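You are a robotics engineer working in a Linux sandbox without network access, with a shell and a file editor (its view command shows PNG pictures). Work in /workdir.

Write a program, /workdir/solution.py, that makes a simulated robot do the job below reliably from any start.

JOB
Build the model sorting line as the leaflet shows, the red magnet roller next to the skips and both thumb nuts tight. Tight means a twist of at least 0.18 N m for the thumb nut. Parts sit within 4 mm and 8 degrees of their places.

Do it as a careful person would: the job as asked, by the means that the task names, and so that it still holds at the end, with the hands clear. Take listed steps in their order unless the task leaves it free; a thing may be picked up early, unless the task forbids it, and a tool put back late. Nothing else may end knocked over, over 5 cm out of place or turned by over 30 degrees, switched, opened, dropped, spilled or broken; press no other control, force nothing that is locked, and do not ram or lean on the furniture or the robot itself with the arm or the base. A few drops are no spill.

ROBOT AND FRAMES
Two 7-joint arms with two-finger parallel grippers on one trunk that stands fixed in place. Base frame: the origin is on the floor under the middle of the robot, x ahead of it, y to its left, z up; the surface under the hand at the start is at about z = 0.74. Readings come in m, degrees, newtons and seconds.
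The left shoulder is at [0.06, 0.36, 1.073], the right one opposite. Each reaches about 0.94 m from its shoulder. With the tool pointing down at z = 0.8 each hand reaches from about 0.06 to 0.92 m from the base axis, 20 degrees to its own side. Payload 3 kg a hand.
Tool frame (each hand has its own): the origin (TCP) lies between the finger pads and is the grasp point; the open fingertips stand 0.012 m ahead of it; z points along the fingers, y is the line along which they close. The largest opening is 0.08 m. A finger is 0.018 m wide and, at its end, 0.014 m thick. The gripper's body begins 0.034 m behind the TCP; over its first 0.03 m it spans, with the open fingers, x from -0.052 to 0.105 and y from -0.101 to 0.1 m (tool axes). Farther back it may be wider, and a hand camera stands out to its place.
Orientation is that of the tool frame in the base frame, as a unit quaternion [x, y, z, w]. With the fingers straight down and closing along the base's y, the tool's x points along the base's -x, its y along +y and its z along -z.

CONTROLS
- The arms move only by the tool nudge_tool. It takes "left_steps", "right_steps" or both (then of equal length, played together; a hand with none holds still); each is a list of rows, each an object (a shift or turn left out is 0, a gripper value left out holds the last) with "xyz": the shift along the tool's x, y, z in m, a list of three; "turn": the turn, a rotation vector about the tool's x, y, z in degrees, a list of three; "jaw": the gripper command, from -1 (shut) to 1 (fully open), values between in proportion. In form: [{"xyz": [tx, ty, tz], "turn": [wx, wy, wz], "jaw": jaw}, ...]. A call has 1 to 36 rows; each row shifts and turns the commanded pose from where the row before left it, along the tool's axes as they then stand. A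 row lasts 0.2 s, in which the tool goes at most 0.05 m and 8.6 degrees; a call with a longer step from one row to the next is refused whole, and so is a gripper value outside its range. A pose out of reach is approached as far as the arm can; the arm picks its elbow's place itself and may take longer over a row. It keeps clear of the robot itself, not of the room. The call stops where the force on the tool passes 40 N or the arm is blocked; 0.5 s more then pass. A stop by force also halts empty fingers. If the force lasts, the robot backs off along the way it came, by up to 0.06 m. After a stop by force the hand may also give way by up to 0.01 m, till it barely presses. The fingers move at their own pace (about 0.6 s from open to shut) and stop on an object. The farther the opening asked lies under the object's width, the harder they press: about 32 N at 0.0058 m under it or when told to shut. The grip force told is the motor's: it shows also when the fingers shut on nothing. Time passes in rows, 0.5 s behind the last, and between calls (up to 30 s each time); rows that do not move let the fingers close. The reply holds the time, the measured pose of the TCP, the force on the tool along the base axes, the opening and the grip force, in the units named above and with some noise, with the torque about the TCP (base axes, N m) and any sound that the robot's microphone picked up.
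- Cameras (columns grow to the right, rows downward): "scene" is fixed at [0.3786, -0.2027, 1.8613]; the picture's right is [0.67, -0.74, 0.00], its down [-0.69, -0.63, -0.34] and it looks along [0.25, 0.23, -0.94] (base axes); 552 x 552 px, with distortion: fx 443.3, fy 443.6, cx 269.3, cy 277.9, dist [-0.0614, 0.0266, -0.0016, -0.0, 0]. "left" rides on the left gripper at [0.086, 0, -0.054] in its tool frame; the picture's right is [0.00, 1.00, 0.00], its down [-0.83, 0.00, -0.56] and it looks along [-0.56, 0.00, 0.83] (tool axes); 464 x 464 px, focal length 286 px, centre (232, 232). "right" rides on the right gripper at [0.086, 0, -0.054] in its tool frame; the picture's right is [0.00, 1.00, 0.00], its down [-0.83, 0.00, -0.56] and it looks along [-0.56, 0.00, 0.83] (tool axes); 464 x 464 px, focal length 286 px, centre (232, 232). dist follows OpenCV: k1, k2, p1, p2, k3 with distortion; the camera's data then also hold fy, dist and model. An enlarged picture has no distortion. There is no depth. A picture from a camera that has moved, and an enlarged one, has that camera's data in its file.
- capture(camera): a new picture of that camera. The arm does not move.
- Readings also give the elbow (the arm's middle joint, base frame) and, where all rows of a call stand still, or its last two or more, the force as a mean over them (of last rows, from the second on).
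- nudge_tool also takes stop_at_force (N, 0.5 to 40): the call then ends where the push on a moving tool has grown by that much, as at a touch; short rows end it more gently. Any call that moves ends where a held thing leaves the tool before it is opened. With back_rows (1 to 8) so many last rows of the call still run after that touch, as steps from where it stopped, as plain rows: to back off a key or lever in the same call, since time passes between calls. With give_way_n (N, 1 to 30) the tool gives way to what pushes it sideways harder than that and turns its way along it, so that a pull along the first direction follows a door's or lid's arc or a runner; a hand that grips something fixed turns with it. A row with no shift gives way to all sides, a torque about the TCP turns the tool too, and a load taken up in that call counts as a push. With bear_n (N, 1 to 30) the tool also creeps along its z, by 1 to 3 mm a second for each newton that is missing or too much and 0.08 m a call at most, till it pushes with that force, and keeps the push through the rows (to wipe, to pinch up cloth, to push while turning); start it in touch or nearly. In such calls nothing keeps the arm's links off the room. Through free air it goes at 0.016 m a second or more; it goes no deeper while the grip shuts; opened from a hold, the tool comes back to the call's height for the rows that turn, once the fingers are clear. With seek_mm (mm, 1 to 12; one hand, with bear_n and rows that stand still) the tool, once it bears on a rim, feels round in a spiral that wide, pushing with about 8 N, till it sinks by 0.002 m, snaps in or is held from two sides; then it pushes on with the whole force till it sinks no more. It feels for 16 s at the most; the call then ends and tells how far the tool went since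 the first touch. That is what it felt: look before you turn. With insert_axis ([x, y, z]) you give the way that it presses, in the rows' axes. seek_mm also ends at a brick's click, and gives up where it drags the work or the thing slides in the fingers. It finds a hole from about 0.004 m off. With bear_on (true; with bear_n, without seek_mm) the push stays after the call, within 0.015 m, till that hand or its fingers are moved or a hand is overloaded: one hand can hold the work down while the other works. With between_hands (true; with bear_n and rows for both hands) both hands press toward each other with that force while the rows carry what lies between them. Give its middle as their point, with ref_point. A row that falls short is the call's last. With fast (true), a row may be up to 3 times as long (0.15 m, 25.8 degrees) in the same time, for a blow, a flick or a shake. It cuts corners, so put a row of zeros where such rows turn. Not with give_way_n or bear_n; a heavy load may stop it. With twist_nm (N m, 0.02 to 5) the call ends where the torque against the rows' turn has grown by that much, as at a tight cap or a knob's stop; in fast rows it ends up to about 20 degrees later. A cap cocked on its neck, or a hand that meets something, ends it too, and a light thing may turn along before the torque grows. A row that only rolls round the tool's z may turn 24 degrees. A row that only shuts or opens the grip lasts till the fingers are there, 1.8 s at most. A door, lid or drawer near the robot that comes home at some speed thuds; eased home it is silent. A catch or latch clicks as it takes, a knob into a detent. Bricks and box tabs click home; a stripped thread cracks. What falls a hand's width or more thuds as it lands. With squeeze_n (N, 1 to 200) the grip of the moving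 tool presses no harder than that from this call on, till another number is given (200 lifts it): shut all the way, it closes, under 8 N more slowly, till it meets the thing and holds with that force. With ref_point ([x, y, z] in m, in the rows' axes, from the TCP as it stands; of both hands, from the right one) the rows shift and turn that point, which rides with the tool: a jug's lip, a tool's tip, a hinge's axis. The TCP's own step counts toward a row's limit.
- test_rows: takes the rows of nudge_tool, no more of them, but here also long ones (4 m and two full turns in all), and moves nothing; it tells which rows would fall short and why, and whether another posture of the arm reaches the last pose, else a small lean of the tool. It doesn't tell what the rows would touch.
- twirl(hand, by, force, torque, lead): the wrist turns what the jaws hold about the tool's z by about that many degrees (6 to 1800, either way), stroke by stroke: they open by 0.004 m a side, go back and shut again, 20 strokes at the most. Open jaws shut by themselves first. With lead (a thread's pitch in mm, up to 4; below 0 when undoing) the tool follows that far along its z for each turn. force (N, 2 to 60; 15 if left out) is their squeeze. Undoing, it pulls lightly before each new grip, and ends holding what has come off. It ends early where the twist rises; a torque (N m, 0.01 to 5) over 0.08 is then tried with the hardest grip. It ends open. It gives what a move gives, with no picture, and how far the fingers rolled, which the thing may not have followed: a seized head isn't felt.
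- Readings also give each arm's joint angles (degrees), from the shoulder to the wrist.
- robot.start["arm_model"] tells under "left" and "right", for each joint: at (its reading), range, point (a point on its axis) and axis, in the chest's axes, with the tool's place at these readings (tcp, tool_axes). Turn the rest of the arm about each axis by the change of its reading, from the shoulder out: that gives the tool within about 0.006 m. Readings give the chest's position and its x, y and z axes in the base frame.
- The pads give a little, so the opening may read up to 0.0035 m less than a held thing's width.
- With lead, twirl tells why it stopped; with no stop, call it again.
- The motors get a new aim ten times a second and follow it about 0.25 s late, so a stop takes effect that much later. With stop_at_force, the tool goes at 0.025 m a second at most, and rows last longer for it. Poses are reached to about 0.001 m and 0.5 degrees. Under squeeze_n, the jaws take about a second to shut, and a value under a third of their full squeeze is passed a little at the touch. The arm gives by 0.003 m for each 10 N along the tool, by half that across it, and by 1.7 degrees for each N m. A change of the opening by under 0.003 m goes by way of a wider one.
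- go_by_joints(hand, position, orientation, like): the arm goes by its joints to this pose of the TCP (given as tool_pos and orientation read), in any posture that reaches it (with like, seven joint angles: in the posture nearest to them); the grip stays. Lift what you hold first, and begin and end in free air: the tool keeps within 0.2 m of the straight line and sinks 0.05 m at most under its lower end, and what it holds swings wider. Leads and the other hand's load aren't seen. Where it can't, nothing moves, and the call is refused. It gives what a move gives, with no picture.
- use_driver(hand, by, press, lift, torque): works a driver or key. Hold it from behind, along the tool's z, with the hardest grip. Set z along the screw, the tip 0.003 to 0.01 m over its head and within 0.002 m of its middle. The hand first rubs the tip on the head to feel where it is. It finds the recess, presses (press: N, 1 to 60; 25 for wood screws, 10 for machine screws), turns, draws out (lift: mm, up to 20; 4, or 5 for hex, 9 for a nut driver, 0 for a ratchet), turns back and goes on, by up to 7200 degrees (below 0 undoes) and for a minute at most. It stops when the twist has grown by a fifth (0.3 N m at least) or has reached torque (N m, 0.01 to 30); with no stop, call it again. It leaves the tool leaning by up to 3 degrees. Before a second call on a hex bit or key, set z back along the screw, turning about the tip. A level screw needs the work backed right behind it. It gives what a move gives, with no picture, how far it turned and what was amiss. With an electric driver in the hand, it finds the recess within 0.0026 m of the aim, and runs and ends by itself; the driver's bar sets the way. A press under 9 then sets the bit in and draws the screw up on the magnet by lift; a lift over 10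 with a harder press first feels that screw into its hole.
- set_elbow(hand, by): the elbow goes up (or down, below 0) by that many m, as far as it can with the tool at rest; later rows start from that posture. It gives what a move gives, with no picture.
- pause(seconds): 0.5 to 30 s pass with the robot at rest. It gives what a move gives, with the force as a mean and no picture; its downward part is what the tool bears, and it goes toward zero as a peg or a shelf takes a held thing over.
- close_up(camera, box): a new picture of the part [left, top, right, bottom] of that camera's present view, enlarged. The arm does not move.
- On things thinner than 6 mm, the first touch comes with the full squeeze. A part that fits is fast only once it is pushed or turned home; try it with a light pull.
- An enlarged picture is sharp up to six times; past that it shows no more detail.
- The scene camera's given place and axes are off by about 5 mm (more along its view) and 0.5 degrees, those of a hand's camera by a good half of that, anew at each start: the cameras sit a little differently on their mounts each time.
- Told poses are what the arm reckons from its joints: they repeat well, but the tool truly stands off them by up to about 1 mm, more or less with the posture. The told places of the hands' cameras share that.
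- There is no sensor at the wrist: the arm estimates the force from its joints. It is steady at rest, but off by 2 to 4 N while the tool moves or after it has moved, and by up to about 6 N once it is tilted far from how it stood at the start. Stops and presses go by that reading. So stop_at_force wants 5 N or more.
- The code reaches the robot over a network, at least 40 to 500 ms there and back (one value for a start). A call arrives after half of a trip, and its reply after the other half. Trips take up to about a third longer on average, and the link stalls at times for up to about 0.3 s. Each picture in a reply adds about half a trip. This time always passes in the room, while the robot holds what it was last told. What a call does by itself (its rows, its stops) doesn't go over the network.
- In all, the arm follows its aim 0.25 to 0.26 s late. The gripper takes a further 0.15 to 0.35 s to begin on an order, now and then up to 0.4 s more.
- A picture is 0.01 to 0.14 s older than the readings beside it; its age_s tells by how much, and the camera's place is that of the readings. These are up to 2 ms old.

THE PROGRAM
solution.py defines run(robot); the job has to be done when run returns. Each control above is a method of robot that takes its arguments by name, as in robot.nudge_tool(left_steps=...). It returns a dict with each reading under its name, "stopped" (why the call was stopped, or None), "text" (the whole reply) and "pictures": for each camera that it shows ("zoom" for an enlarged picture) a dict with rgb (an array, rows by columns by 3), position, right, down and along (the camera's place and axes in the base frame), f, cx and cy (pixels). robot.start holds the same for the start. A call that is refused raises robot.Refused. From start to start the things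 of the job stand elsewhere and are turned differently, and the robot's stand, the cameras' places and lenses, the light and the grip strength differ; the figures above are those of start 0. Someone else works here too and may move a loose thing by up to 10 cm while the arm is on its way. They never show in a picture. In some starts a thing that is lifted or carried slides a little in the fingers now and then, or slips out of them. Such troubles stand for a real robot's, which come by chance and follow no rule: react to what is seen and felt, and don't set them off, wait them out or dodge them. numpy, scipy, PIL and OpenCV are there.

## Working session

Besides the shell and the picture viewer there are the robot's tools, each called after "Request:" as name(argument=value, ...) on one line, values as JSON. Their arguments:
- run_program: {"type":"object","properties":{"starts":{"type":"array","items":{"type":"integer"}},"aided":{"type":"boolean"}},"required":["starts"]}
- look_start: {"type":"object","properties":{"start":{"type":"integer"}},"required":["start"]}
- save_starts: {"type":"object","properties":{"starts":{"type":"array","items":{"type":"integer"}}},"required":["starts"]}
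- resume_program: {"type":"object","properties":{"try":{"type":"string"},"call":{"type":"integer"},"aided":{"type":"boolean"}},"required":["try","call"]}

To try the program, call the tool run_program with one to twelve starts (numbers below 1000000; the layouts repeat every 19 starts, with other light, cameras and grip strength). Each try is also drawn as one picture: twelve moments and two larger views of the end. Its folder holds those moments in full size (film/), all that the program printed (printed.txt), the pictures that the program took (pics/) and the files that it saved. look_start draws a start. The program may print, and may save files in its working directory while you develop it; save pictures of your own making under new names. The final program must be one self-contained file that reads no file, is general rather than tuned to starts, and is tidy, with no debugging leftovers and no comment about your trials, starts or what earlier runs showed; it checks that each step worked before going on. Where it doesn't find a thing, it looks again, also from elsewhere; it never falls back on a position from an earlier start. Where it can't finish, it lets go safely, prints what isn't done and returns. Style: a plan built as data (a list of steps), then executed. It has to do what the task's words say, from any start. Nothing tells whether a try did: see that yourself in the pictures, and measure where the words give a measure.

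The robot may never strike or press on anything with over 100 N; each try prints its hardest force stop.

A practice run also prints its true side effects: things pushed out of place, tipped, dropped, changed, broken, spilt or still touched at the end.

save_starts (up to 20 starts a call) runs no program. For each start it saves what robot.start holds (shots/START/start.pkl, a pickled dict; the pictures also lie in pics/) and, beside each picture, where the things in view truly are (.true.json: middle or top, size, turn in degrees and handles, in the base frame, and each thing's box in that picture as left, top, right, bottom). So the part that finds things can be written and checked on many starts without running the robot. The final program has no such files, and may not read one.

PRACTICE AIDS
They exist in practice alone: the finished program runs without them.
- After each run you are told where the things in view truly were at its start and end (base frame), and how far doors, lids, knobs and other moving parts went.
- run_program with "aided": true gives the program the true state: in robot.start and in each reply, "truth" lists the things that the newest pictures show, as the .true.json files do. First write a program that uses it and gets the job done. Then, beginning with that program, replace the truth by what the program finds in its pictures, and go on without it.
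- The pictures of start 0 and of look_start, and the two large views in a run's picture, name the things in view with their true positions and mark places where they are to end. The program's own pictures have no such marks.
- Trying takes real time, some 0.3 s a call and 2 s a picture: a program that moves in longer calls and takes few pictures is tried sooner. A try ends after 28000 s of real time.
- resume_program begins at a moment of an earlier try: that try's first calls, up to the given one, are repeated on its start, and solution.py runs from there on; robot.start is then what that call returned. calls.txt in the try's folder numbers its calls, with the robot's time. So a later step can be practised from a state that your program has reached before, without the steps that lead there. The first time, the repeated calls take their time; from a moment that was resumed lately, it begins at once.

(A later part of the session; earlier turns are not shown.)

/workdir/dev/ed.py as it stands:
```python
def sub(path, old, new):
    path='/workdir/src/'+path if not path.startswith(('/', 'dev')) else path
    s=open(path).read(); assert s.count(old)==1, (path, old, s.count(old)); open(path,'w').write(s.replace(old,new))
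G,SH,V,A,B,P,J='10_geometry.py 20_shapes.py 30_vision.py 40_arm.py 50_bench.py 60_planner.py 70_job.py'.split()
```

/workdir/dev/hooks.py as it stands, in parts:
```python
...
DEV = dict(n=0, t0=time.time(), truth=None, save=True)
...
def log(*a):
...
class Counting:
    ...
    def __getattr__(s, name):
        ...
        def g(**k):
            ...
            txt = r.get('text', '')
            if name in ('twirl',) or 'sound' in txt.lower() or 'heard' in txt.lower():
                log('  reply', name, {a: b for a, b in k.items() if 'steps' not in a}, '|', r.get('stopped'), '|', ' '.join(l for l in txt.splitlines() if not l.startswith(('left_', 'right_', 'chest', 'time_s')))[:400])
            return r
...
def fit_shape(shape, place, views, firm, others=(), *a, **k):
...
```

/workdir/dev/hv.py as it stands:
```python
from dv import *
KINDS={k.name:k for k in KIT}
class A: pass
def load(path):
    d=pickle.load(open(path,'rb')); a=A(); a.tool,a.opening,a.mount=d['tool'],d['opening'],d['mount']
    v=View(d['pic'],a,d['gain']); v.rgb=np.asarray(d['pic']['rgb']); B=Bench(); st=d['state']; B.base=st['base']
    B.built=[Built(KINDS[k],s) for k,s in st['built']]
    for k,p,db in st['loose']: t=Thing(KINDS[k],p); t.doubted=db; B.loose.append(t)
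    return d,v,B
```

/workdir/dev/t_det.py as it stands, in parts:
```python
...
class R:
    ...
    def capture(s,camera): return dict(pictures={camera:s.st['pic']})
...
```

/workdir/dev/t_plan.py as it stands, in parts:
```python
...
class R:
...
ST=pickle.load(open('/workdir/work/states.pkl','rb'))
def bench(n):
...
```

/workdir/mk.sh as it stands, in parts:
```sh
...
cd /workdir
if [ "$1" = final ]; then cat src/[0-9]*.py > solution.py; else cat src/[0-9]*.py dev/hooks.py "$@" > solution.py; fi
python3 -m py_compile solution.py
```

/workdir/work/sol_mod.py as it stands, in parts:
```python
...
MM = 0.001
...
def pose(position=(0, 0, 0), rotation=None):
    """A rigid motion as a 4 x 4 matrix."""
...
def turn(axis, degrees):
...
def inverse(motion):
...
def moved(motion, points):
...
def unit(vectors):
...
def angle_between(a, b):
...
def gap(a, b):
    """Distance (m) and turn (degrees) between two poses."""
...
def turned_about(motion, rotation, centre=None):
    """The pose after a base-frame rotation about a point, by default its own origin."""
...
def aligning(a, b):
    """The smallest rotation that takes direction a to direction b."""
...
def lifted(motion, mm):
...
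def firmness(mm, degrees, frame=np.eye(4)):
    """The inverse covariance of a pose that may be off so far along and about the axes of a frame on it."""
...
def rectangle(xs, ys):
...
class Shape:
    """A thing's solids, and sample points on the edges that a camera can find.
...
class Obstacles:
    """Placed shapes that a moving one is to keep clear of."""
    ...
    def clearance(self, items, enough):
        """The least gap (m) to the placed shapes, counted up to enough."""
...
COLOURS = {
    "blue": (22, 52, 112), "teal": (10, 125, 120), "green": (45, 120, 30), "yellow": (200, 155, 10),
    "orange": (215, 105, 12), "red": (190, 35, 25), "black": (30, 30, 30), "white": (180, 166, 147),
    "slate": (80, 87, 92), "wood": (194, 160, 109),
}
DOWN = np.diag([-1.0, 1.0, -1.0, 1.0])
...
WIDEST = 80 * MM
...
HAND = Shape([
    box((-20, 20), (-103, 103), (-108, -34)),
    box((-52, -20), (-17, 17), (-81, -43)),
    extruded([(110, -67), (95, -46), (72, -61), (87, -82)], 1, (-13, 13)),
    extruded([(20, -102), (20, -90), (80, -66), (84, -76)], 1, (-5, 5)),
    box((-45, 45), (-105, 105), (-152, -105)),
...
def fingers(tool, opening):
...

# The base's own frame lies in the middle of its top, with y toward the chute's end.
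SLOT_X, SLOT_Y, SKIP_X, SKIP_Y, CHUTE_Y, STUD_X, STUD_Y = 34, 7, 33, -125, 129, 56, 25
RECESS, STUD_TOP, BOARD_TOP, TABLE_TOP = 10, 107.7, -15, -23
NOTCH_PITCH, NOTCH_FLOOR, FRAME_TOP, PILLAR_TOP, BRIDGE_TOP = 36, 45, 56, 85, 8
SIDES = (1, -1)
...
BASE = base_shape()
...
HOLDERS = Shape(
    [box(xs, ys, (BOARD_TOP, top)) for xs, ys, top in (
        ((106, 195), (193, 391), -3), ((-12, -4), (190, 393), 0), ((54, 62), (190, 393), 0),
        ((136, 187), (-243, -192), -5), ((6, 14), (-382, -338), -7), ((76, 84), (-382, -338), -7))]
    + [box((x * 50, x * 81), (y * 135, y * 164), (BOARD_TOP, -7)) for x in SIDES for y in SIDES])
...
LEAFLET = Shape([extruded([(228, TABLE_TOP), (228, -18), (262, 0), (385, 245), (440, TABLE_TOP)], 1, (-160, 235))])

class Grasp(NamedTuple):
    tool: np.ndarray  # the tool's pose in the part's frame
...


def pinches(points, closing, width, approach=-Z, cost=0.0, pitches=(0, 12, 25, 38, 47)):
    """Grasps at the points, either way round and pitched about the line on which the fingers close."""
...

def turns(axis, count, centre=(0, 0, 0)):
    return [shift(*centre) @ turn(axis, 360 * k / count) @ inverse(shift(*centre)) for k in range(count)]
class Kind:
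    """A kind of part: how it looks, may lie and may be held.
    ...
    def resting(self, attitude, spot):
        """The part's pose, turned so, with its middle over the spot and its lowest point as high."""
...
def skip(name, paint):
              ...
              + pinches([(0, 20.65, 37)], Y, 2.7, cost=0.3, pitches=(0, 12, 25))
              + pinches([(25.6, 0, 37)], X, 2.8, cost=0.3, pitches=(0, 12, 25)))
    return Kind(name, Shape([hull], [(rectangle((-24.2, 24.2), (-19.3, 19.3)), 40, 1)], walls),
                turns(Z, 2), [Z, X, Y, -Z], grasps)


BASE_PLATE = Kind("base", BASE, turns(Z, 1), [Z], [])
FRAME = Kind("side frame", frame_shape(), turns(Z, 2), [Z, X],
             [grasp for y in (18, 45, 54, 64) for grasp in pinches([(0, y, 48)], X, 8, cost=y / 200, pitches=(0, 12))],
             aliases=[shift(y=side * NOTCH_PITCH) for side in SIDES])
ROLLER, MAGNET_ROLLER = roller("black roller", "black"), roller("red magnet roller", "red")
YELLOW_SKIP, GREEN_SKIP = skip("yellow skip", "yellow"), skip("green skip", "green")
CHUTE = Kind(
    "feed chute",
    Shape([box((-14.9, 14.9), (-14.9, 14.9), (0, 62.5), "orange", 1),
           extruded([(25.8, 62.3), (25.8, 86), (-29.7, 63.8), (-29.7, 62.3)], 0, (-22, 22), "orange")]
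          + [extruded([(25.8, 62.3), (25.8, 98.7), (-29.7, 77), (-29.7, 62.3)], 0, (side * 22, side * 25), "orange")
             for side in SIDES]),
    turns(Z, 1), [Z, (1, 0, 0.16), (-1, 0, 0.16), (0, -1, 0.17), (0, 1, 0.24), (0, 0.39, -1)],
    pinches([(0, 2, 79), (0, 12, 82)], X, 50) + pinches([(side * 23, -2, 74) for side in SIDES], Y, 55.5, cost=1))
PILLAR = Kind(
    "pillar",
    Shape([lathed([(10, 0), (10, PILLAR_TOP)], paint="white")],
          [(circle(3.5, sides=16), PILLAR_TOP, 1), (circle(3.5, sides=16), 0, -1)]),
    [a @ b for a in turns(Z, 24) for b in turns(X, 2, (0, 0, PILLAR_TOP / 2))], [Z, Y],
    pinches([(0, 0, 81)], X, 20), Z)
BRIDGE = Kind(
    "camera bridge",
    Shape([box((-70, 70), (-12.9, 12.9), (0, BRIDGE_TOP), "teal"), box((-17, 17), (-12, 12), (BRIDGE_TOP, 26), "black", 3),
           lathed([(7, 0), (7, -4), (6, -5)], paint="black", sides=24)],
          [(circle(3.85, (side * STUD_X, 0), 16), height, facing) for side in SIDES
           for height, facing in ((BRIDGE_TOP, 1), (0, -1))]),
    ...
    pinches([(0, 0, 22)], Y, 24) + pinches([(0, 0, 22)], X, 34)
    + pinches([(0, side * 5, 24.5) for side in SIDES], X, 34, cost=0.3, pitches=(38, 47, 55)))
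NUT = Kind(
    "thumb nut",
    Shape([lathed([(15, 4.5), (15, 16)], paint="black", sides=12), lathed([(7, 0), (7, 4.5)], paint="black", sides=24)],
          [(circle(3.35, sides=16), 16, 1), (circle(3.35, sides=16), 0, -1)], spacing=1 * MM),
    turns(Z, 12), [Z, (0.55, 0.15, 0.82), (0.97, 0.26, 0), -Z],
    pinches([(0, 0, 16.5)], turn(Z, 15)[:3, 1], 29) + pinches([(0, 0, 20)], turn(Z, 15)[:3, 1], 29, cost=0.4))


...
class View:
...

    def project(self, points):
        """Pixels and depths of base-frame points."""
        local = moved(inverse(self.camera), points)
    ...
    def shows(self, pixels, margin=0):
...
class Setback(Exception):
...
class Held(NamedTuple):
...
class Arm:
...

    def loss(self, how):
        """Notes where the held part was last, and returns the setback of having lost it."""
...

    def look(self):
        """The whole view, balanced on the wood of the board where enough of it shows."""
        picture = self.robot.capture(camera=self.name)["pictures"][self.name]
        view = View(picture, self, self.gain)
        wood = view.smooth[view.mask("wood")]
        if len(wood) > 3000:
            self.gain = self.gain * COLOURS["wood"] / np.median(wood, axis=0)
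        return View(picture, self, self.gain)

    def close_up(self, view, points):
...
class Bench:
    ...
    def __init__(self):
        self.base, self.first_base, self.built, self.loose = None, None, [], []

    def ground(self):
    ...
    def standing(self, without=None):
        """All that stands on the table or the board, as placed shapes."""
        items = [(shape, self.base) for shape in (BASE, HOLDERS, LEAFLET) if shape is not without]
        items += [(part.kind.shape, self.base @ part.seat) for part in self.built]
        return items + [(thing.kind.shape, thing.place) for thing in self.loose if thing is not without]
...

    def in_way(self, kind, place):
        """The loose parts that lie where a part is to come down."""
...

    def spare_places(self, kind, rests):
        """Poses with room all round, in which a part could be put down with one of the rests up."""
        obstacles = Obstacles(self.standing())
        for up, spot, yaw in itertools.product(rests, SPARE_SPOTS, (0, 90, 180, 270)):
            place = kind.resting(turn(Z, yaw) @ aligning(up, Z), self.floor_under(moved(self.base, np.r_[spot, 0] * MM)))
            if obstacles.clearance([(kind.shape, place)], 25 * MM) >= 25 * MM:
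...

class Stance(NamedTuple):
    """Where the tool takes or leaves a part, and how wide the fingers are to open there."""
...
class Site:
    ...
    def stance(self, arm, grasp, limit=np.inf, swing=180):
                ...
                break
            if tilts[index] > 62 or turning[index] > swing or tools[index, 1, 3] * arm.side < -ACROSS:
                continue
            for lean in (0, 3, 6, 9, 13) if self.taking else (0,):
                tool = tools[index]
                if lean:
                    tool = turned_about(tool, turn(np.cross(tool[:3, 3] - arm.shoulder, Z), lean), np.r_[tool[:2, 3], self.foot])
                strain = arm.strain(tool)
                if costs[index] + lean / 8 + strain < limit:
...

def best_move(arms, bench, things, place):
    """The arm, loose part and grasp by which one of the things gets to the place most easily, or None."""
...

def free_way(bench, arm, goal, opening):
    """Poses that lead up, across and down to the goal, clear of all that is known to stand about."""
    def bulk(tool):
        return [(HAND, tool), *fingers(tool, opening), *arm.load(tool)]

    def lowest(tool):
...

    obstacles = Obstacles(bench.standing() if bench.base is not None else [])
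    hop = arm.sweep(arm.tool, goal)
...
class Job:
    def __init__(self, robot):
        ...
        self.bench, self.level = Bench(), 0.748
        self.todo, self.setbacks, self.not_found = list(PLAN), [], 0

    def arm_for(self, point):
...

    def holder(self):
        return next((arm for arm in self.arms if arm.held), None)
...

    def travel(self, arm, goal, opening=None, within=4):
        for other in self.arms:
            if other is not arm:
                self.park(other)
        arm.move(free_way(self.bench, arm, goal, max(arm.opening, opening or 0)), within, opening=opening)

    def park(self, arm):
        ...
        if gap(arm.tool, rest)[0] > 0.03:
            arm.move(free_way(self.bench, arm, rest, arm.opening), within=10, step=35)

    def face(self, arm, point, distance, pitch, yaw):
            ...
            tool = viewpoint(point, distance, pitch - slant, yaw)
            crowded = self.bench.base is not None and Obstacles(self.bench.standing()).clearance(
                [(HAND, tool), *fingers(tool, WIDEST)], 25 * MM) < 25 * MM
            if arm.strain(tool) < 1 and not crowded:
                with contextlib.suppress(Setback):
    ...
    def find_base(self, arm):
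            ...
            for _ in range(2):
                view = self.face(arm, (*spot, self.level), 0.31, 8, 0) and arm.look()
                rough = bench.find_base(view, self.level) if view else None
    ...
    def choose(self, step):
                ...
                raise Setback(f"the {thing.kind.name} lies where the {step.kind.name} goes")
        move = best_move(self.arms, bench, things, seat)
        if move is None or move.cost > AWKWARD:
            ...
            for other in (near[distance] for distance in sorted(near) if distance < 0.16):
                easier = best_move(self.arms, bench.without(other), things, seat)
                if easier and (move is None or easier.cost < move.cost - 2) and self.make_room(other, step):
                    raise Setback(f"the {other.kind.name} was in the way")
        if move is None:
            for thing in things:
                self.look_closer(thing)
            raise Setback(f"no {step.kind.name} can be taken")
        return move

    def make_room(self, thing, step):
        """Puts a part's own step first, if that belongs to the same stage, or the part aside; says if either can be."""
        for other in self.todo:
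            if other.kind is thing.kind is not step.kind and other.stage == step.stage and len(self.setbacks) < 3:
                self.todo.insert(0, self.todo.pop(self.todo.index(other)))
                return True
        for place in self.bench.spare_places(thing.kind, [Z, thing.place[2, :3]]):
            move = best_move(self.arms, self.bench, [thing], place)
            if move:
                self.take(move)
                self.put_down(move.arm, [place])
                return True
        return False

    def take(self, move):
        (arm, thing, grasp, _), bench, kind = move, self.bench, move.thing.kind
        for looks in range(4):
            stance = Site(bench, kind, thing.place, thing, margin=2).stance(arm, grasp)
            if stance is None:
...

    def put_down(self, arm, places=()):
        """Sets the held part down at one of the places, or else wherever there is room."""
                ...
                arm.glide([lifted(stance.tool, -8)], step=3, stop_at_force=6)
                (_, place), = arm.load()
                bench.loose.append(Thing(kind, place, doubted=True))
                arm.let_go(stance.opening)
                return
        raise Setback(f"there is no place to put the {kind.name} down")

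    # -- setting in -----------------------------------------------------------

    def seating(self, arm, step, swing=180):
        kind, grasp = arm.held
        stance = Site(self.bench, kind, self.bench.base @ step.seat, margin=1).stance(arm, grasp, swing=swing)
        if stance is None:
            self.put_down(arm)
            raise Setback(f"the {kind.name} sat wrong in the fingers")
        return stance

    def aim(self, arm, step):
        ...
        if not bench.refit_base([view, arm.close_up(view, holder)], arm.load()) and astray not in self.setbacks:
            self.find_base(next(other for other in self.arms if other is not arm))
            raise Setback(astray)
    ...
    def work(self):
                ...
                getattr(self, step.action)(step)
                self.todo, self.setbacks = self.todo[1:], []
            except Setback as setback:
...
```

```bash
cd /workdir && sed -n 1,13p runs/023_start54/log.txt | cut -c1-200; sed -n 38,75p runs/023_start54/calls.txt | awk '{d=$2-p; p=$2; printf "%s %s %.1f | ", $1, $4, d}'; echo; sed -n 228,253p runs/023_start54/calls.txt | awk '{d=$2-p; p=$2; printf "%s %s %.1f | ", $1, $4, d}'; ls runs/023_start54/pics | head -5; python3 -c "
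import json,glob
f=sorted(glob.glob('runs/023_start54/pics/*.json'))[0]; print(open(f).read()[:600])"
```

```text
[9] right mount [ 0.41  2.52  3.76 -0.28  0.21  0.13] base [649.5   82.84 763.44  -0.     0.     0.1 ] 0.96
[16] left mount [ 2.57  2.03  0.11  0.22  0.16 -0.01] base [650.45  84.21 764.24  -0.     0.     0.26] 0.93
[27] scan left 6.0s 9 pics +side frame [178.35 292.97  15.08] tilt 0; +side frame [122.23 292.8   15.26] tilt 0; +red magnet roller [ 25.15 332.15  -2.45] tilt 0; +black roller [ 25.43 211.69  -2.41] 
[38] scan right 5.0s 9 pics +yellow skip [  79.84 -292.84    5.18] tilt 0; +green skip [ 118.89 -121.32    5.46] tilt 0; +feed chute [ 229.32 -349.92   27.52] tilt 0; +pillar [ 163.89 -292.75   27.52]
[38] TAKE left side frame [178.35 292.97  15.08] grasp [ 0. 18. 48.] x [ 0. -1.  0.] z [ 0.  0. -1.] cost 0.5 cpu 16 real 109 sim 45.0
[41] examine side frame off [ 0.53 -0.01  1.94] 1.1 support 0.99
[44]   glide off [-0.47  0.09 -0.3 ] [-0.13 -0.04  0.08] dF [-0.5 -0.1  0.8] 
[47] held side frame change(tool) [-0.4  -0.03  0.09  0.08 -0.73 -0.2 ] support 0.99 opening 0.0076
[49] held side frame change(tool) [ 0.01 -0.04 -0.19  0.14  0.43  0.  ] support 0.99 opening 0.0076
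[49] base [ 0.58 -0.02  0.59  0.13 -0.2   0.26] support 0.97
[51]   move 1 calls off [-0.22 -0.16 -0.33] [-0.11  0.09  0.25]
[52]   glide off [ 0.29 -0.16  1.97] [ 0.54 -0.07  0.01] dF [-1.   1.2  2.9] 
[56] sight side frame off [0.51 0.13 0.7 ] 0.8 support 0.95
38 close_up 51.7 | 39 nudge_tool 5.1 | 40 nudge_tool 5.5 | 41 capture 0.2 | 42 nudge_tool 2.5 | 43 nudge_tool 1.1 | 44 nudge_tool 1.8 | 45 nudge_tool 1.5 | 46 nudge_tool 2.1 | 47 capture 0.1 | 48 nudge_tool 5.9 | 49 capture 0.1 | 50 nudge_tool 2.2 | 51 nudge_tool 1.2 | 52 nudge_tool 2.5 | 53 nudge_tool 1.5 | 54 nudge_tool 1.4 | 55 nudge_tool 1.3 | 56 capture 0.1 | 57 nudge_tool 4.7 | 58 capture 0.2 | 59 nudge_tool 2.0 | 60 nudge_tool 1.1 | 61 nudge_tool 1.9 | 62 nudge_tool 1.4 | 63 nudge_tool 2.1 | 64 capture 0.1 | 65 nudge_tool 4.9 | 66 capture 0.1 | 67 nudge_tool 2.0 | 68 nudge_tool 1.3 | 69 nudge_tool 1.9 | 70 nudge_tool 1.9 | 71 nudge_tool 1.9 | 72 nudge_tool 1.4 | 73 nudge_tool 1.3 | 74 capture 0.2 | 75 nudge_tool 5.8 | 
228 capture 344.6 | 229 close_up 0.5 | 230 nudge_tool 5.6 | 231 capture 0.2 | 232 close_up 0.4 | 233 nudge_tool 1.7 | 234 nudge_tool 1.1 | 235 nudge_tool 1.0 | 236 nudge_tool 1.9 | 237 nudge_tool 2.0 | 238 nudge_tool 2.1 | 239 capture 0.1 | 240 close_up 0.4 | 241 nudge_tool 7.5 | 242 capture 0.2 | 243 close_up 0.4 | 244 close_up 1.1 | 245 nudge_tool 1.7 | 246 nudge_tool 1.3 | 247 nudge_tool 2.4 | 248 nudge_tool 1.5 | 249 nudge_tool 1.4 | 250 nudge_tool 1.4 | 251 capture 0.1 | 252 close_up 0.5 | 253 nudge_tool 6.2 | 000_left.json
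000_left.png
000_right.json
000_right.png
000_scene.json
{"position": [0.3346, 0.3487, 1.0681], "right": [-0.0034, 1.0, 0.0002], "down": [0.8246, 0.0027, 0.5658], "along": [0.5658, 0.0021, -0.8246], "f": 286.1, "cx": 232.0, "cy": 232.0, "age_s": 0.075}
```

```bash
cd /workdir/dev && cat > e1.py <<'E'
from ed import *
# ---- colour gain
sub(V, '''    def project(self, points):
        """Pixels and depths''', '''    def wood_gain(self):
        """The factors that would give the board its usual colour, where enough of it shows."""
        wood = self.smooth[self.mask("wood")]
        return COLOURS["wood"] / np.median(wood, axis=0) if len(wood) > 3000 else np.ones(3)

    def project(self, points):
        """Pixels and depths''')
sub(A, '''    def look(self):
        """The whole view, balanced on the wood of the board where enough of it shows."""
        picture = self.robot.capture(camera=self.name)["pictures"][self.name]
        view = View(picture, self, self.gain)
        wood = view.smooth[view.mask("wood")]
        if len(wood) > 3000:
            self.gain = self.gain * COLOURS["wood"] / np.median(wood, axis=0)
        return View(picture, self, self.gain)
''', '''    def look(self, balance=False):
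        """The whole view, evened out in brightness. To balance is to find the camera's colour cast from it."""
        picture = self.robot.capture(camera=self.name)["pictures"][self.name]
        if balance:
            rough = View(picture, self, 1).wood_gain()
            self.gain = rough * View(picture, self, rough).wood_gain()
        brightness = View(picture, self, self.gain).wood_gain().mean()
        return View(picture, self, self.gain * np.clip(brightness, 0.8, 1.3))
''')
sub(J, "0.31, 8, 0) and arm.look()", "0.31, 8, 0) and arm.look(balance=True)")

# ---- grasps
sub(SH, '''class Grasp(NamedTuple):''', '''MAKESHIFT = 5.0  # grasps that cost this much serve to fetch or turn a part, but not to set it in


class Grasp(NamedTuple):''')
sub(SH, '''             [grasp for y in (18, 45, 54, 64) for grasp in pinches([(0, y, 48)], X, 8, cost=y / 200, pitches=(0, 12))],
''', '''             [grasp for y in (18, 45, 54, 64) for grasp in pinches([(0, y, 48)], X, 8, cost=y / 200, pitches=(0, 12))]
             + pinches([(9.9, y, 28) for y in (-54, -18, 18, 54)], Z, FRAME_TOP, -X, MAKESHIFT, (0,))
             + pinches([(11.3, y, 28) for y in (-54, 54)], Z, FRAME_TOP, -X, MAKESHIFT, (12, 25)),
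''')
sub(SH, '''              + pinches([(25.6, 0, 37)], X, 2.8, cost=0.3, pitches=(0, 12, 25)))
    return Kind(name, Shape([hull], [(rectangle((-24.2, 24.2), (-19.3, 19.3)), 40, 1)], walls),
                turns(Z, 2), [Z, X, Y, -Z], grasps)
''', '''              + pinches([(25.6, 0, 37)], X, 2.8, cost=0.3, pitches=(0, 12, 25))
              + pinches([(0, 0, 4)], Y, 44, Z, MAKESHIFT) + pinches([(0, 0, 4)], X, 54, Z, MAKESHIFT))
    return Kind(name, Shape([hull], [(rectangle((-24.2, 24.2), (-19.3, 19.3)), 40, 1)], walls),
                turns(Z, 2), [Z, X, Y, -Z], grasps, aliases=[turn(Z, 90)])
''')
sub(SH, '''    pinches([(0, 2, 79), (0, 12, 82)], X, 50) + pinches([(side * 23, -2, 74) for side in SIDES], Y, 55.5, cost=1))
''', '''    pinches([(0, 2, 79), (0, 12, 82)], X, 50) + pinches([(side * 23, -2, 74) for side in SIDES], Y, 55.5, cost=1.5)
    + [grasp for closing in (X, Y) for grasp in pinches([(0, 0, 14)], closing, 29.8, Z, MAKESHIFT, range(0, 140, 15))],
    aliases=turns(Z, 4)[1:])
''')
sub(SH, '''    pinches([(0, 0, 81)], X, 20), Z)
''', '''    pinches([(0, 0, 81)], X, 20) + pinches([(0, 3, 81)], X, 20, cost=0.5, pitches=(38, 47)), Z)
''')
sub(SH, '''    + pinches([(0, side * 5, 24.5) for side in SIDES], X, 34, cost=0.3, pitches=(38, 47, 55)))
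''', '''    + pinches([(0, side * 5, 24.5) for side in SIDES], X, 34, cost=0.3, pitches=(38, 47, 55))
    + pinches([(x, 0, z) for x in (40, 58) for z in (12, 15)], Y, 25.8, cost=MAKESHIFT)
    + pinches([(x, 0, -2) for x in (0, 40)], Y, 25.8, Z, MAKESHIFT))
''')
sub(SH, '''    pinches([(0, 0, 16.5)], turn(Z, 15)[:3, 1], 29) + pinches([(0, 0, 20)], turn(Z, 15)[:3, 1], 29, cost=0.4))
''', '''    pinches([(0, 0, 16.5)], FLATS, 29) + pinches([(0, 0, 20)], FLATS, 29, cost=0.4)
    + pinches([(0, 0, 1.5), (0, 0, -1)], FLATS, 29, Z, MAKESHIFT))
''')
sub(SH, '''NUT = Kind(''', '''FLATS = turn(Z, 15)[:3, 1]
NUT = Kind(''')

# ---- arm
sub(A, '''    def loss(self, how):''', '''    def bulk(self, tool=None, opening=None):
        """The gripper and what it holds, as placed shapes."""
        tool = self.tool if tool is None else tool
        return gripper(tool, opening or self.opening) + self.load(tool)

    def loss(self, how):''')
sub(SH, '''

# The base's own frame''', '''

def gripper(tool, opening):
    return [(HAND, tool), *fingers(tool, opening)]


# The base's own frame''')

# ---- bench
sub(B, "        self.base, self.first_base, self.built, self.loose = None, None, [], []\n",
       "        self.base, self.first_base, self.built, self.loose, self.overhead = None, None, [], [], []\n")
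sub(B, '''        """All that stands on the table or the board, as placed shapes."""
        items = [(shape, self.base) for shape in (BASE, HOLDERS, LEAFLET) if shape is not without]
''', '''        """All that is on or over the table, as placed shapes."""
        items = [(shape, self.base) for shape in (BASE, HOLDERS, LEAFLET) if shape is not without] + self.overhead
''')
sub(B, '''    def in_way(self, kind, place):''', '''    def under(self, items):
        """The bench with a gripper over it."""
        other = copy.copy(self)
        other.overhead = items
        return other

    def in_way(self, kind, place):''')
sub(B, '''    def spare_places(self, kind, rests):
        """Poses with room all round, in which a part could be put down with one of the rests up."""
        obstacles = Obstacles(self.standing())
        for up, spot, yaw in itertools.product(rests, SPARE_SPOTS, (0, 90, 180, 270)):
''', '''    def spare_places(self, kind, up):
        """Poses with room all round, in which a part could be put down with one of its directions up."""
        obstacles = Obstacles(self.standing())
        for spot, yaw in itertools.product(SPARE_SPOTS, range(0, 360, 90)):
''')

# ---- planner
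sub(P, '''            for lean in (0, 3, 6, 9, 13) if self.taking else (0,):
                tool = tools[index]
                if lean:
                    tool = turned_about(tool, turn(np.cross(tool[:3, 3] - arm.shoulder, Z), lean), np.r_[tool[:2, 3], self.foot])
''', '''            closing, spot = tools[index, :3, 1], tools[index, :3, 3]
            outward = np.cross(closing * (closing @ (spot - arm.shoulder)), Z)
            for lean in (0, 3, 6, 9, 13) if self.taking else (0,):
                tool = turned_about(tools[index], turn(outward, lean), np.r_[spot[:2], self.foot])
''')
s=open('/workdir/src/'+P).read()
a=s.index('def best_move('); b=s.index('def free_way(')
s=s[:a]+'''def grasp_cost(grasp, tried):
    """A grasp's cost, which grows each time that it or one like it is tried."""
    return grasp.cost + sum(other.width == grasp.width and gap(other.tool, grasp.tool)[0] < 6 * MM for other in tried)


def best_move(arms, bench, things, seat, tried):
    """The arm, loose part and grasp by which one of the things gets to the seat most easily, or None."""
    sources = [Site(bench, thing.kind, thing.place, thing) for thing in things]
    goal = Site(bench.without(*things) if len(things) == 1 else bench, things[0].kind, seat)
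    grasps = [(grasp_cost(grasp, tried), grasp) for grasp in goal.kind.grasps if grasp.cost < MAKESHIFT]
    limit, best = np.inf, None
    for (cost, grasp), arm in itertools.product(sorted(grasps, key=lambda pair: pair[0]), arms):
        reached = [source for source in sources if source.place[1, 3] * arm.side > -ACROSS - source.kind.shape.radius]
        leave = reached and goal.stance(arm, grasp, limit - cost)
        for source in reached if leave else ():
            take = source.stance(arm, grasp, limit - cost - leave.cost)
            if take:
                best = Move(arm, source.thing, grasp, cost + take.cost + leave.cost)
                limit = best.cost - 0.05
    return best


def ways_to_take(arms, bench, thing, tried):
    """Every arm and grasp by which a loose part can be taken at all, the easiest first."""
    source, moves = Site(bench, thing.kind, thing.place, thing), []
    for arm, grasp in itertools.product(arms, thing.kind.grasps):
        stance = source.stance(arm, grasp)
        if stance:
            moves.append(Move(arm, thing, grasp, stance.cost + grasp_cost(grasp, tried) - MAKESHIFT * (grasp.cost >= MAKESHIFT)))
    return sorted(moves, key=lambda move: move.cost)


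def spare_stance(bench, arm, held, ups, margin):
    """An easy stance that puts a held part down where there is room, with the first direction up that can be."""
    best = None
    for up in ups:
        if angle_between(held.grasp.tool[:3, 2], -up) < STEEPEST + 1 and best is None:
            for place in bench.spare_places(held.kind, up):
                limit = best.cost - 0.5 if best else np.inf
                best = Site(bench, held.kind, place, margin=margin).stance(arm, held.grasp, limit) or best
    return best


class Handover(NamedTuple):
    """How the part is to hang between the hands, the grasp that takes it over, and how wide each hand opens."""
    place: np.ndarray
    grasp: Grasp
    giver_opening: float
    taker_opening: float


def grasps_for(bench, arm, kind, seat):
    """The grasps with which an arm can set a part into a seat, each with its cost there."""
    goal = Site(bench, kind, seat)
    stances = [(grasp, goal.stance(arm, grasp)) for grasp in kind.grasps if grasp.cost < MAKESHIFT]
    return [(grasp, grasp.cost + stance.cost) for grasp, stance in stances if stance]


def best_handover(bench, giver, taker, held, grasps):
    """How the other hand can take a held part over with one of the grasps, the hands meeting in a V; or None."""
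    (kind, first), options = held, []
    for (grasp, cost), twin in itertools.product(grasps, kind.twins):
        second = grasp._replace(tool=twin @ grasp.tool)
        one, other = first.tool[:3, 2], second.tool[:3, 2]
        spread = angle_between(one, other)
        if 70 < spread < 150:
            up, left = -unit(one + other), unit(one - other) * taker.side
            between = pose((first.tool[:3, 3] + second.tool[:3, 3]) / 2, np.c_[np.cross(left, up), left, up])
            place = pose(moved(bench.base, MEETING * MM)) @ inverse(between)
            strain = giver.strain(place @ first.tool) + taker.strain(place @ second.tool)
            if strain < np.inf:
                options.append((cost + strain + abs(spread - 100) / 40, place, second))
    best, limit = None, np.inf
    for cost, place, second in sorted(options, key=lambda option: option[0]):
        hands = [gripper(place @ grasp.tool, grasp.width) for grasp in (first, second)]
        if cost < limit and Obstacles(hands[0]).clearance(hands[1], 4 * MM) >= 4 * MM:
            rooms = [Site(bench.under(hand), kind, place, margin=8).tightness(place @ grasp.tool, grasp.width)
                     for hand, grasp in zip(hands[::-1], (first, second))]
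            if cost + rooms[0][0] + rooms[1][0] < limit:
                best, limit = Handover(place, second, rooms[0][1], rooms[1][1]), cost + rooms[0][0] + rooms[1][0] - 0.3
    return best


'''+s[b:]
s=s.replace('''    def bulk(tool):
        return [(HAND, tool), *fingers(tool, opening), *arm.load(tool)]
''','''    def bulk(tool):
        return arm.bulk(tool, opening)
''').replace("tilts[index] > 62","tilts[index] > STEEPEST")
s=s.replace('''class Stance(NamedTuple):''','''STEEPEST = 62  # how far (degrees) the tool may be tilted at the table
MEETING = np.array([-150, 0, 160])  # where (mm, in the base's frame) one hand gives a part to the other


class Stance(NamedTuple):''')
open('/workdir/src/'+P,'w').write(s)
E
python3 e1.py
```

```text
(no output)
```

```bash
cd /workdir/dev && cat > e2.py <<'E'
from ed import *
import re
sub(SH, '''MAKESHIFT = 5.0  # grasps that cost this much serve to fetch or turn a part, but not to set it in


class Grasp(NamedTuple):
    tool: np.ndarray  # the tool's pose in the part's frame
    width: float
    cost: float
''', '''class Grasp(NamedTuple):
    tool: np.ndarray  # the tool's pose in the part's frame
    width: float
    cost: float
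    makeshift: bool = False  # it serves to fetch or turn the part, but not to set it in
''')
sub(SH, '''def turns(axis, count''', '''def makeshifts(*arguments, **options):
    return [grasp._replace(makeshift=True) for grasp in pinches(*arguments, cost=0.5, **options)]


def turns(axis, count''')
sub(SH, '''             + pinches([(9.9, y, 28) for y in (-54, -18, 18, 54)], Z, FRAME_TOP, -X, MAKESHIFT, (0,))
             + pinches([(11.3, y, 28) for y in (-54, 54)], Z, FRAME_TOP, -X, MAKESHIFT, (12, 25)),
''', '''             + makeshifts([(9.9, y, 28) for y in (-54, -18, 18, 54)], Z, FRAME_TOP, -X, pitches=(0,))
             + makeshifts([(11.3, y, 28) for y in (-54, 54)], Z, FRAME_TOP, -X, pitches=(12, 25)),
''')
sub(SH, "pinches([(0, 0, 4)], Y, 44, Z, MAKESHIFT) + pinches([(0, 0, 4)], X, 54, Z, MAKESHIFT)", "makeshifts([(0, 0, 4)], Y, 44, Z) + makeshifts([(0, 0, 4)], X, 54, Z)")
sub(SH, "pinches([(0, 0, 14)], closing, 29.8, Z, MAKESHIFT, range(0, 140, 15))", "makeshifts([(0, 0, 14)], closing, 29.8, Z, pitches=range(0, 140, 15))")
sub(SH, "pinches([(x, 0, z) for x in (40, 58) for z in (12, 15)], Y, 25.8, cost=MAKESHIFT)", "makeshifts([(x, 0, z) for x in (40, 58) for z in (12, 15)], Y, 25.8)")
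sub(SH, "pinches([(x, 0, -2) for x in (0, 40)], Y, 25.8, Z, MAKESHIFT)", "makeshifts([(x, 0, -2) for x in (0, 40)], Y, 25.8, Z)")
sub(SH, "pinches([(0, 0, 1.5), (0, 0, -1)], FLATS, 29, Z, MAKESHIFT)", "makeshifts([(0, 0, 1.5), (0, 0, -1)], FLATS, 29, Z)")
s=open('/workdir/src/'+P).read()
s=s.replace("if grasp.cost < MAKESHIFT]","if not grasp.makeshift]").replace(" - MAKESHIFT * (grasp.cost >= MAKESHIFT)","")
open('/workdir/src/'+P,'w').write(s)
sub(B, '''        for spot, yaw in itertools.product(SPARE_SPOTS, range(0, 360, 90)):
            place = kind.resting(turn(Z, yaw) @ aligning(up, Z), self.floor_under(moved(self.base, np.r_[spot, 0] * MM)))
''', '''        spots = [self.floor_under(moved(self.base, np.r_[spot, 0] * MM)) for spot in SPARE_SPOTS]
        spots.sort(key=lambda spot: -min([0.15] + [np.linalg.norm(thing.middle - spot) for thing in self.loose]))
        for spot, yaw in itertools.product(spots, range(0, 360, 90)):
            place = kind.resting(turn(Z, yaw) @ aligning(up, Z), spot)
''')

sub(J, "        self.todo, self.setbacks, self.not_found = list(PLAN), [], 0\n",
       "        self.todo, self.not_found = list(PLAN), 0\n        self.setbacks, self.tried = [], []  # those of the present step, and the grasps tried in it\n")
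sub(J, '''    def holder(self):''', '''    def other(self, arm):
        return self.arms[arm is self.arms[0]]

    def holder(self):''')
sub(J, '''    def travel(self, arm, goal, opening=None, within=4):
        for other in self.arms:
            if other is not arm:
                self.park(other)
        arm.move(free_way(self.bench, arm, goal, max(arm.opening, opening or 0)), within, opening=opening)
''', '''    def go(self, arm, goal, opening=None, within=4):
        bench = self.bench.under(self.other(arm).bulk())
        arm.move(free_way(bench, arm, goal, max(arm.opening, opening or 0)), within, opening=opening)

    def travel(self, arm, goal, opening=None, within=4):
        self.park(self.other(arm))
        self.go(arm, goal, opening, within)
''')
sub(J, "            arm.move(free_way(self.bench, arm, rest, arm.opening), within=10, step=35)\n", "            self.go(arm, rest, within=10)\n")
sub(J, '''            crowded = self.bench.base is not None and Obstacles(self.bench.standing()).clearance(
                [(HAND, tool), *fingers(tool, WIDEST)], 25 * MM) < 25 * MM
''', '''            crowded = Obstacles(self.bench.standing()).clearance(gripper(tool, WIDEST), 25 * MM) < 25 * MM
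''')
sub(B, '''        items = [(shape, self.base) for shape in (BASE, HOLDERS, LEAFLET) if shape is not without] + self.overhead
''', '''        fixed = [] if self.base is None else [BASE, HOLDERS, LEAFLET]
        items = [(shape, self.base) for shape in fixed if shape is not without] + self.overhead
''')
sub(P, "Obstacles(bench.standing() if bench.base is not None else [])", "Obstacles(bench.standing())")
sub(J, "move = best_move(self.arms, bench, things, seat)", "move = best_move(self.arms, bench, things, seat, self.tried)")
sub(J, "easier = best_move(self.arms, bench.without(other), things, seat)", "easier = best_move(self.arms, bench.without(other), things, seat, self.tried)")
sub(J, '''        if move is None:
            for thing in things:
                self.look_closer(thing)
            raise Setback(f"no {step.kind.name} can be taken")
        return move
''', '''        for thing in things:
            move = move or self.roundabout(thing, seat)
        if move is None:
            for thing in things:
                self.look_closer(thing)
            raise Setback(f"no {step.kind.name} can be taken")
        return move

    def roundabout(self, thing, seat):
        """A move after which a part can be put down upright, or else be handed over, or at least be turned; or None."""
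        bench, kind = self.bench.without(thing), thing.kind
        moves = ways_to_take(self.arms, self.bench, thing, self.tried)
        grasps = {self.other(arm): grasps_for(bench, arm, kind, seat) for arm in self.arms}
        sequels = (lambda arm, held: spare_stance(bench, arm, held, [Z], margin=3),
                   lambda arm, held: best_handover(bench, arm, self.other(arm), held, grasps[arm]),
                   lambda arm, held: spare_stance(bench, arm, held, kind.rests, margin=3))
        return next((move for sequel in sequels for move in moves if sequel(move.arm, Held(kind, move.grasp))), None)
''')
sub(J, '''        for place in self.bench.spare_places(thing.kind, [Z, thing.place[2, :3]]):
            move = best_move(self.arms, self.bench, [thing], place)
            if move:
                self.take(move)
                self.put_down(move.arm, [place])
                return True
''', '''        for move in ways_to_take(self.arms, self.bench, thing, self.tried):
            if spare_stance(self.bench, move.arm, Held(thing.kind, move.grasp), [Z, thing.place[2, :3]], margin=3):
                self.take(move)
                return self.put_down(move.arm)
''')
sub(J, '''        for looks in range(4):
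            stance''', '''        self.tried.append(grasp)
        for looks in range(4):
            stance''')
s=open('/workdir/src/'+J).read()
a=s.index('    def put_down('); b=s.index('    # -- setting in')
s=s[:a]+'''    def put_down(self, arm, upright=False):
        """Sets the held part down where there is room, as nearly upright as it can be; says whether it did."""
        kind, ((_, place),) = arm.held.kind, arm.load()
        stance = spare_stance(self.bench, arm, arm.held, [Z] if upright else [*kind.rests, place[2, :3]], margin=1)
        if stance:
            self.travel(arm, lifted(stance.tool, 20))
            arm.glide([lifted(stance.tool, -8)], step=3, stop_at_force=6)
            self.release(arm, stance.opening)
        return stance is not None

    def release(self, arm, opening):
        kind, ((_, place),) = arm.held.kind, arm.load()
        self.bench.loose.append(Thing(kind, place, doubted=True))
        arm.let_go(opening)

    def hand_over(self, giver, seat):
        """Passes the held part to the other hand, so that it can go into the seat; says whether it did."""
        bench, taker, kind = self.bench, self.other(giver), giver.held.kind
        plan = best_handover(bench, giver, taker, giver.held, grasps_for(bench, taker, kind, seat))
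        if plan:
            self.travel(giver, plan.place @ giver.held.grasp.tool)
            giver.measure_held(giver.look(), [])
            (shape, place), = giver.load()
            self.go(taker, way_out(place @ plan.grasp.tool)[1], plan.taker_opening)
            close = taker.close_up(taker.look(), moved(place, shape.corners))
            fit = fit_shape(shape, place, [close], firmness(2, 1, pose(shape.centre)), gripper(giver.tool, giver.opening))
            place = fit.place if fit.support > WELL_SEEN else place
            taker.grip(place @ plan.grasp.tool, plan.taker_opening, plan.grasp.width)
            taker.held = Held(kind, plan.grasp)
            giver.let_go(plan.giver_opening)
        return plan is not None

'''+s[b:]
open('/workdir/src/'+J,'w').write(s)
sub(J, '''        kind, grasp = arm.held
        stance = Site(self.bench, kind, self.bench.base @ step.seat, margin=1).stance(arm, grasp, swing=swing)
        if stance is None:
            self.put_down(arm)
            raise Setback(f"the {kind.name} sat wrong in the fingers")
        return stance
''', '''        """The stance that seats the held part. Where there is none, the part has to be gripped anew."""
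        (kind, grasp), seat = arm.held, self.bench.base @ step.seat
        stance = None if grasp.makeshift else Site(self.bench, kind, seat, margin=1).stance(arm, grasp, swing=swing)
        if stance is None:
            if not self.put_down(arm, upright=True) and not self.hand_over(arm, seat):
                self.put_down(arm)
            raise Setback(f"the {kind.name} could not go in as it was held")
        return stance
''')
sub(J, "self.find_base(next(other for other in self.arms if other is not arm))", "self.find_base(self.other(arm))")
sub(J, '''        (_, place), = arm.load()
        bench.loose.append(Thing(step.kind, place, doubted=True))
        arm.let_go(stance.opening)
''', '''        self.release(arm, stance.opening)
''')
sub(J, "self.todo, self.setbacks = self.todo[1:], []", "self.todo, self.setbacks, self.tried = self.todo[1:], [], []")
sub('dev/hooks.py'.replace('dev/','/workdir/dev/'), '''            if name in ('twirl',) or 'sound' in txt.lower() or 'heard' in txt.lower():
''', '''            stops = [l for l in txt.splitlines() if l.startswith('stops so far')]
            new_stop = stops and stops != DEV.get('stops'); DEV['stops'] = stops or DEV.get('stops')
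            if new_stop: log('  FORCE STOP', [fr.name + ':' + str(fr.lineno) for fr in traceback.extract_stack()[-14:-1] if fr.name not in ('_', '<lambda>')], r.get('left_wrist_force'), r.get('right_wrist_force'))
            if name in ('twirl',) or new_stop or 'sound' in txt.lower() or 'heard' in txt.lower():
''')
E
python3 e2.py && cat > t_cov.py <<'E'
"""coverage of recovery planning: kind x rest x random place"""
from hv import *
from t_plan import R, bench
import time
from multiprocessing import Pool
STEP={FRAME:1,ROLLER:4,YELLOW_SKIP:7,GREEN_SKIP:8,CHUTE:9,PILLAR:10,BRIDGE:12,NUT:13}
def setup(n,kind,up,rng):
    job=Job(R(n)); job.bench=B=bench(n); i=STEP[kind]
    for st in PLAN[:i]: B.loose.remove(B.at_hand(st.kind)[0]); B.built.append(Built(st.kind,st.seat))
    for t in B.at_hand(kind): B.loose.remove(t)
    ob=Obstacles(B.standing())
    while 1:
        xy=np.r_[rng.uniform(-160,200),rng.uniform(-400,350),0]*MM
        p=kind.resting(turn(Z,rng.uniform(0,360))@aligning(up,Z),B.floor_under(moved(B.base,xy)))
        if ob.clearance([(kind.shape,lifted(p,1))],MM)>0.5*MM and Obstacles(B.ground()).clearance([(kind.shape,lifted(p,1))],MM)>0: break
    th=Thing(kind,p); B.loose.append(th); return job,B,th,PLAN[i]
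def one(a):
    k,r,seed=a; kind=list(STEP)[k]; rng=np.random.default_rng(seed); n=int(rng.integers(19))
    from t_plan import ST
    n=sorted(ST)[n%len(ST)]
    job,B,th,st=setup(n,kind,kind.rests[r],rng); seat=B.base@st.seat; t=time.time()
    m=best_move(job.arms,B,[th],seat,[]); tag='D'
    if m is None:
        m=job.roundabout(th,seat)
        if m is None: tag='-'
        else:
            b=B.without(th); held=Held(kind,m.grasp); taker=job.other(m.arm)
            if spare_stance(b,m.arm,held,[Z],3): tag='P'
            else:
                h=best_handover(b,m.arm,taker,held,grasps_for(b,taker,kind,seat)); tag='H' if h else 'T'
                if h:
                    g=m.arm; park=lambda a:pose((0.42,a.side*0.53,1.008))@DOWN
                    g.tool=h.place@m.grasp.tool; g.opening=m.grasp.width; g.held=held; g.roll=g.posture(g.tool)[1]
                    taker.tool=park(taker); taker.roll=taker.posture(taker.tool)[1]
                    try: free_way(b.under(g.bulk()),taker,way_out(h.place@h.grasp.tool)[1],0.08)
                    except Setback: tag+='!in'
                    taker.tool=h.place@h.grasp.tool; taker.opening=h.grasp.width; taker.held=Held(kind,h.grasp); g.held=None; g.tool=way_out(g.tool)[1]
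                    try: free_way(b.under(taker.bulk()),g,park(g),h.giver_opening)
                    except Setback: tag+='!out'
                    tag+=f'{angle_between(g.tool[:3,2],-Z):.0f}'
    xy=moved(inverse(B.base),th.middle)[:2]*1e3
    return f"{tag}{'' if m is None else f':{m.cost:.1f}'}"+(f'@{n},{xy[0]:.0f},{xy[1]:.0f}' if tag[0] in '-T' else '')+(f'({time.time()-t:.0f}s)' if time.time()-t>15 else '')
if __name__=='__main__':
    N=int(os.environ.get('N',8)); pool=Pool(2)
    for k,kind in enumerate(STEP):
        if sys.argv[1:] and not any(w in kind.name for w in sys.argv[1:]): continue
        for r,up in enumerate(kind.rests):
            print(kind.name,up.round(1),' '.join(pool.map(one,[(k,r,1000*k+100*r+s) for s in range(N)],1)),flush=True)
E
export OMP_NUM_THREADS=1 OPENBLAS_NUM_THREADS=1; python3 mkstates.py; timeout 550 python3 t_cov.py
```

```text
[0, 1, 2, 3, 4, 5, 6, 7, 8, 9, 10, 11, 12, 13, 14, 15, 16, 17, 18]
side frame [0. 0. 1.] D:0.6 D:0.5 D:0.3 D:0.4 D:0.4 D:0.6 D:0.3 D:0.4
side frame [1. 0. 0.] T:1.4@14,-18,130 T:1.4@5,-19,-134 -@8,183,34 T:0.6@10,-152,-394 T:0.5@13,-69,-101 T:1.4@5,40,150 T:0.6@10,-158,123 -@2,152,-39
black roller [0. 0. 1.] -@3,57,-47(16s) D:1.5 -@11,174,-139 D:2.6 -@13,121,168 D:4.4 D:2.2 -@1,134,82
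yellow skip [0. 0. 1.] D:0.2 D:0.3 D:0.7 D:0.3 D:0.8 D:0.4 D:0.6 D:0.7
yellow skip [1. 0. 0.] P:2.3 -@7,25,193 P:2.3 P:2.3 P:2.4 P:2.4 P:2.4 P:2.4
yellow skip [0. 1. 0.] T:2.2@0,-154,246 D:3.9 P:3.1 T:3.4@3,13,-152 -@11,-3,-141 T:3.1@17,186,96 T:2.5@15,168,-124 -@13,178,114
yellow skip [-0. -0. -1.] T:0.6@8,-55,326 T:0.6@6,143,-75 T:0.6@2,-126,-168 T:0.5@5,-144,-108 T:0.5@0,-17,-127 T:0.5@3,-154,102 T:0.6@12,-88,333 T:0.5@14,190,-159
green skip [0. 0. 1.] D:0.4 D:0.4 D:0.5 D:0.6 D:0.6 D:1.2 D:0.3 D:0.7
green skip [1. 0. 0.] D:4.8 D:5.0 -@17,103,118 D:4.8 D:4.7 D:4.7 D:4.8 T:6.1@14,120,121
green skip [0. 1. 0.] -@13,0,123 -@18,73,-298 P:2.3 T:3.1@16,-49,303 P:2.5 -@8,137,77 -@13,112,36 -@7,199,118
green skip [-0. -0. -1.] T:0.9@8,112,-135 T:1.1@3,196,-57 T:0.5@8,-138,326 T:0.5@9,60,-223 T:0.6@12,59,123 T:0.6@5,-5,-297 T:0.9@8,96,-209 T:0.6@17,-24,-191
feed chute [0. 0. 1.] D:0.4 D:0.2 D:0.7 D:0.3 D:2.0 D:0.5 D:0.8 D:0.6
feed chute [1.  0.  0.2] T:3.8@4,162,45 T:3.6@7,54,-306 P:4.7 P:3.5 P:3.6 P:3.5 P:4.1 T:3.2@16,146,-127
feed chute [-1.   0.   0.2] T:3.0@16,-147,116 T:3.0@1,89,-308 P:3.6 P:3.5 P:3.5 P:4.5 T:3.6@7,155,29 -@1,-71,86
feed chute [ 0.  -1.   0.2] P:4.6 P:2.7 -@8,112,-51 D:4.7 D:5.1 T:3.0@15,-151,-45 D:2.8 D:3.3
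feed chute [0.  1.  0.2] D:2.7 D:3.0 D:2.8 D:3.1 P:2.0 T:3.7@7,153,-59 T:4.0@8,159,-2 P:1.9
feed chute [ 0.   0.4 -0.9] T:1.0@13,33,-241 T:1.0@9,-144,57 T:2.1@13,180,96 T:1.0@16,130,115 T:1.1@16,-154,220 T:1.0@1,-26,-207 T:1.1@2,64,146 T:1.0@13,-56,317
pillar [0. 0. 1.] D:0.2 D:0.2 D:0.2 D:0.3 D:0.2 D:0.2 D:0.2 D:0.2
pillar [0. 1. 0.] D:4.0 -@5,5,27 D:4.5 -@14,86,-226 -@5,170,109 D:4.9 -@0,-125,-351 -@14,166,43
camera bridge [0. 0. 1.] D:3.2 D:0.1 D:0.1 D:0.0 D:1.2 D:0.2 D:0.0 D:1.7
camera bridge [0. 1. 0.] -@5,143,-22 D:5.0 -@5,149,10 -@12,-8,42 D:5.4 -@18,9,-251 -@4,151,-313 -@5,173,-160
camera bridge [-0. -0. -1.] T:0.6@17,195,-309(15s) T:0.6@13,64,-316(15s) T:0.6@15,164,87 T:3.6@13,187,160 T:0.6@5,-123,231(30s) T:2.3@15,191,-169 T:0.6@11,120,-262 T:0.7@18,38,-221
thumb nut [0. 0. 1.] D:3.2 D:1.7 D:0.0 D:1.1 D:0.0 D:0.3 D:0.1 D:0.4
thumb nut [0.6 0.2 0.8] D:1.0 D:2.2 D:1.7 D:2.2 D:3.7 D:2.1 D:2.1 D:0.9
thumb nut [1.  0.3 0. ] -@5,178,4 -@13,-28,-180 D:3.5 D:5.1 T:4.9@13,193,-185 -@15,194,176 T:3.6@4,10,292 -@2,168,-370
thumb nut [-0. -0. -1.] T:0.5@6,-141,-47(20s) T:0.7@9,82,280 T:1.1@14,111,-1 T:0.5@3,-159,-91(23s) T:0.5@9,-134,-287 T:1.1@17,188,-96 T:0.5@9,-140,87(25s) T:0.5@3,188,-357
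```

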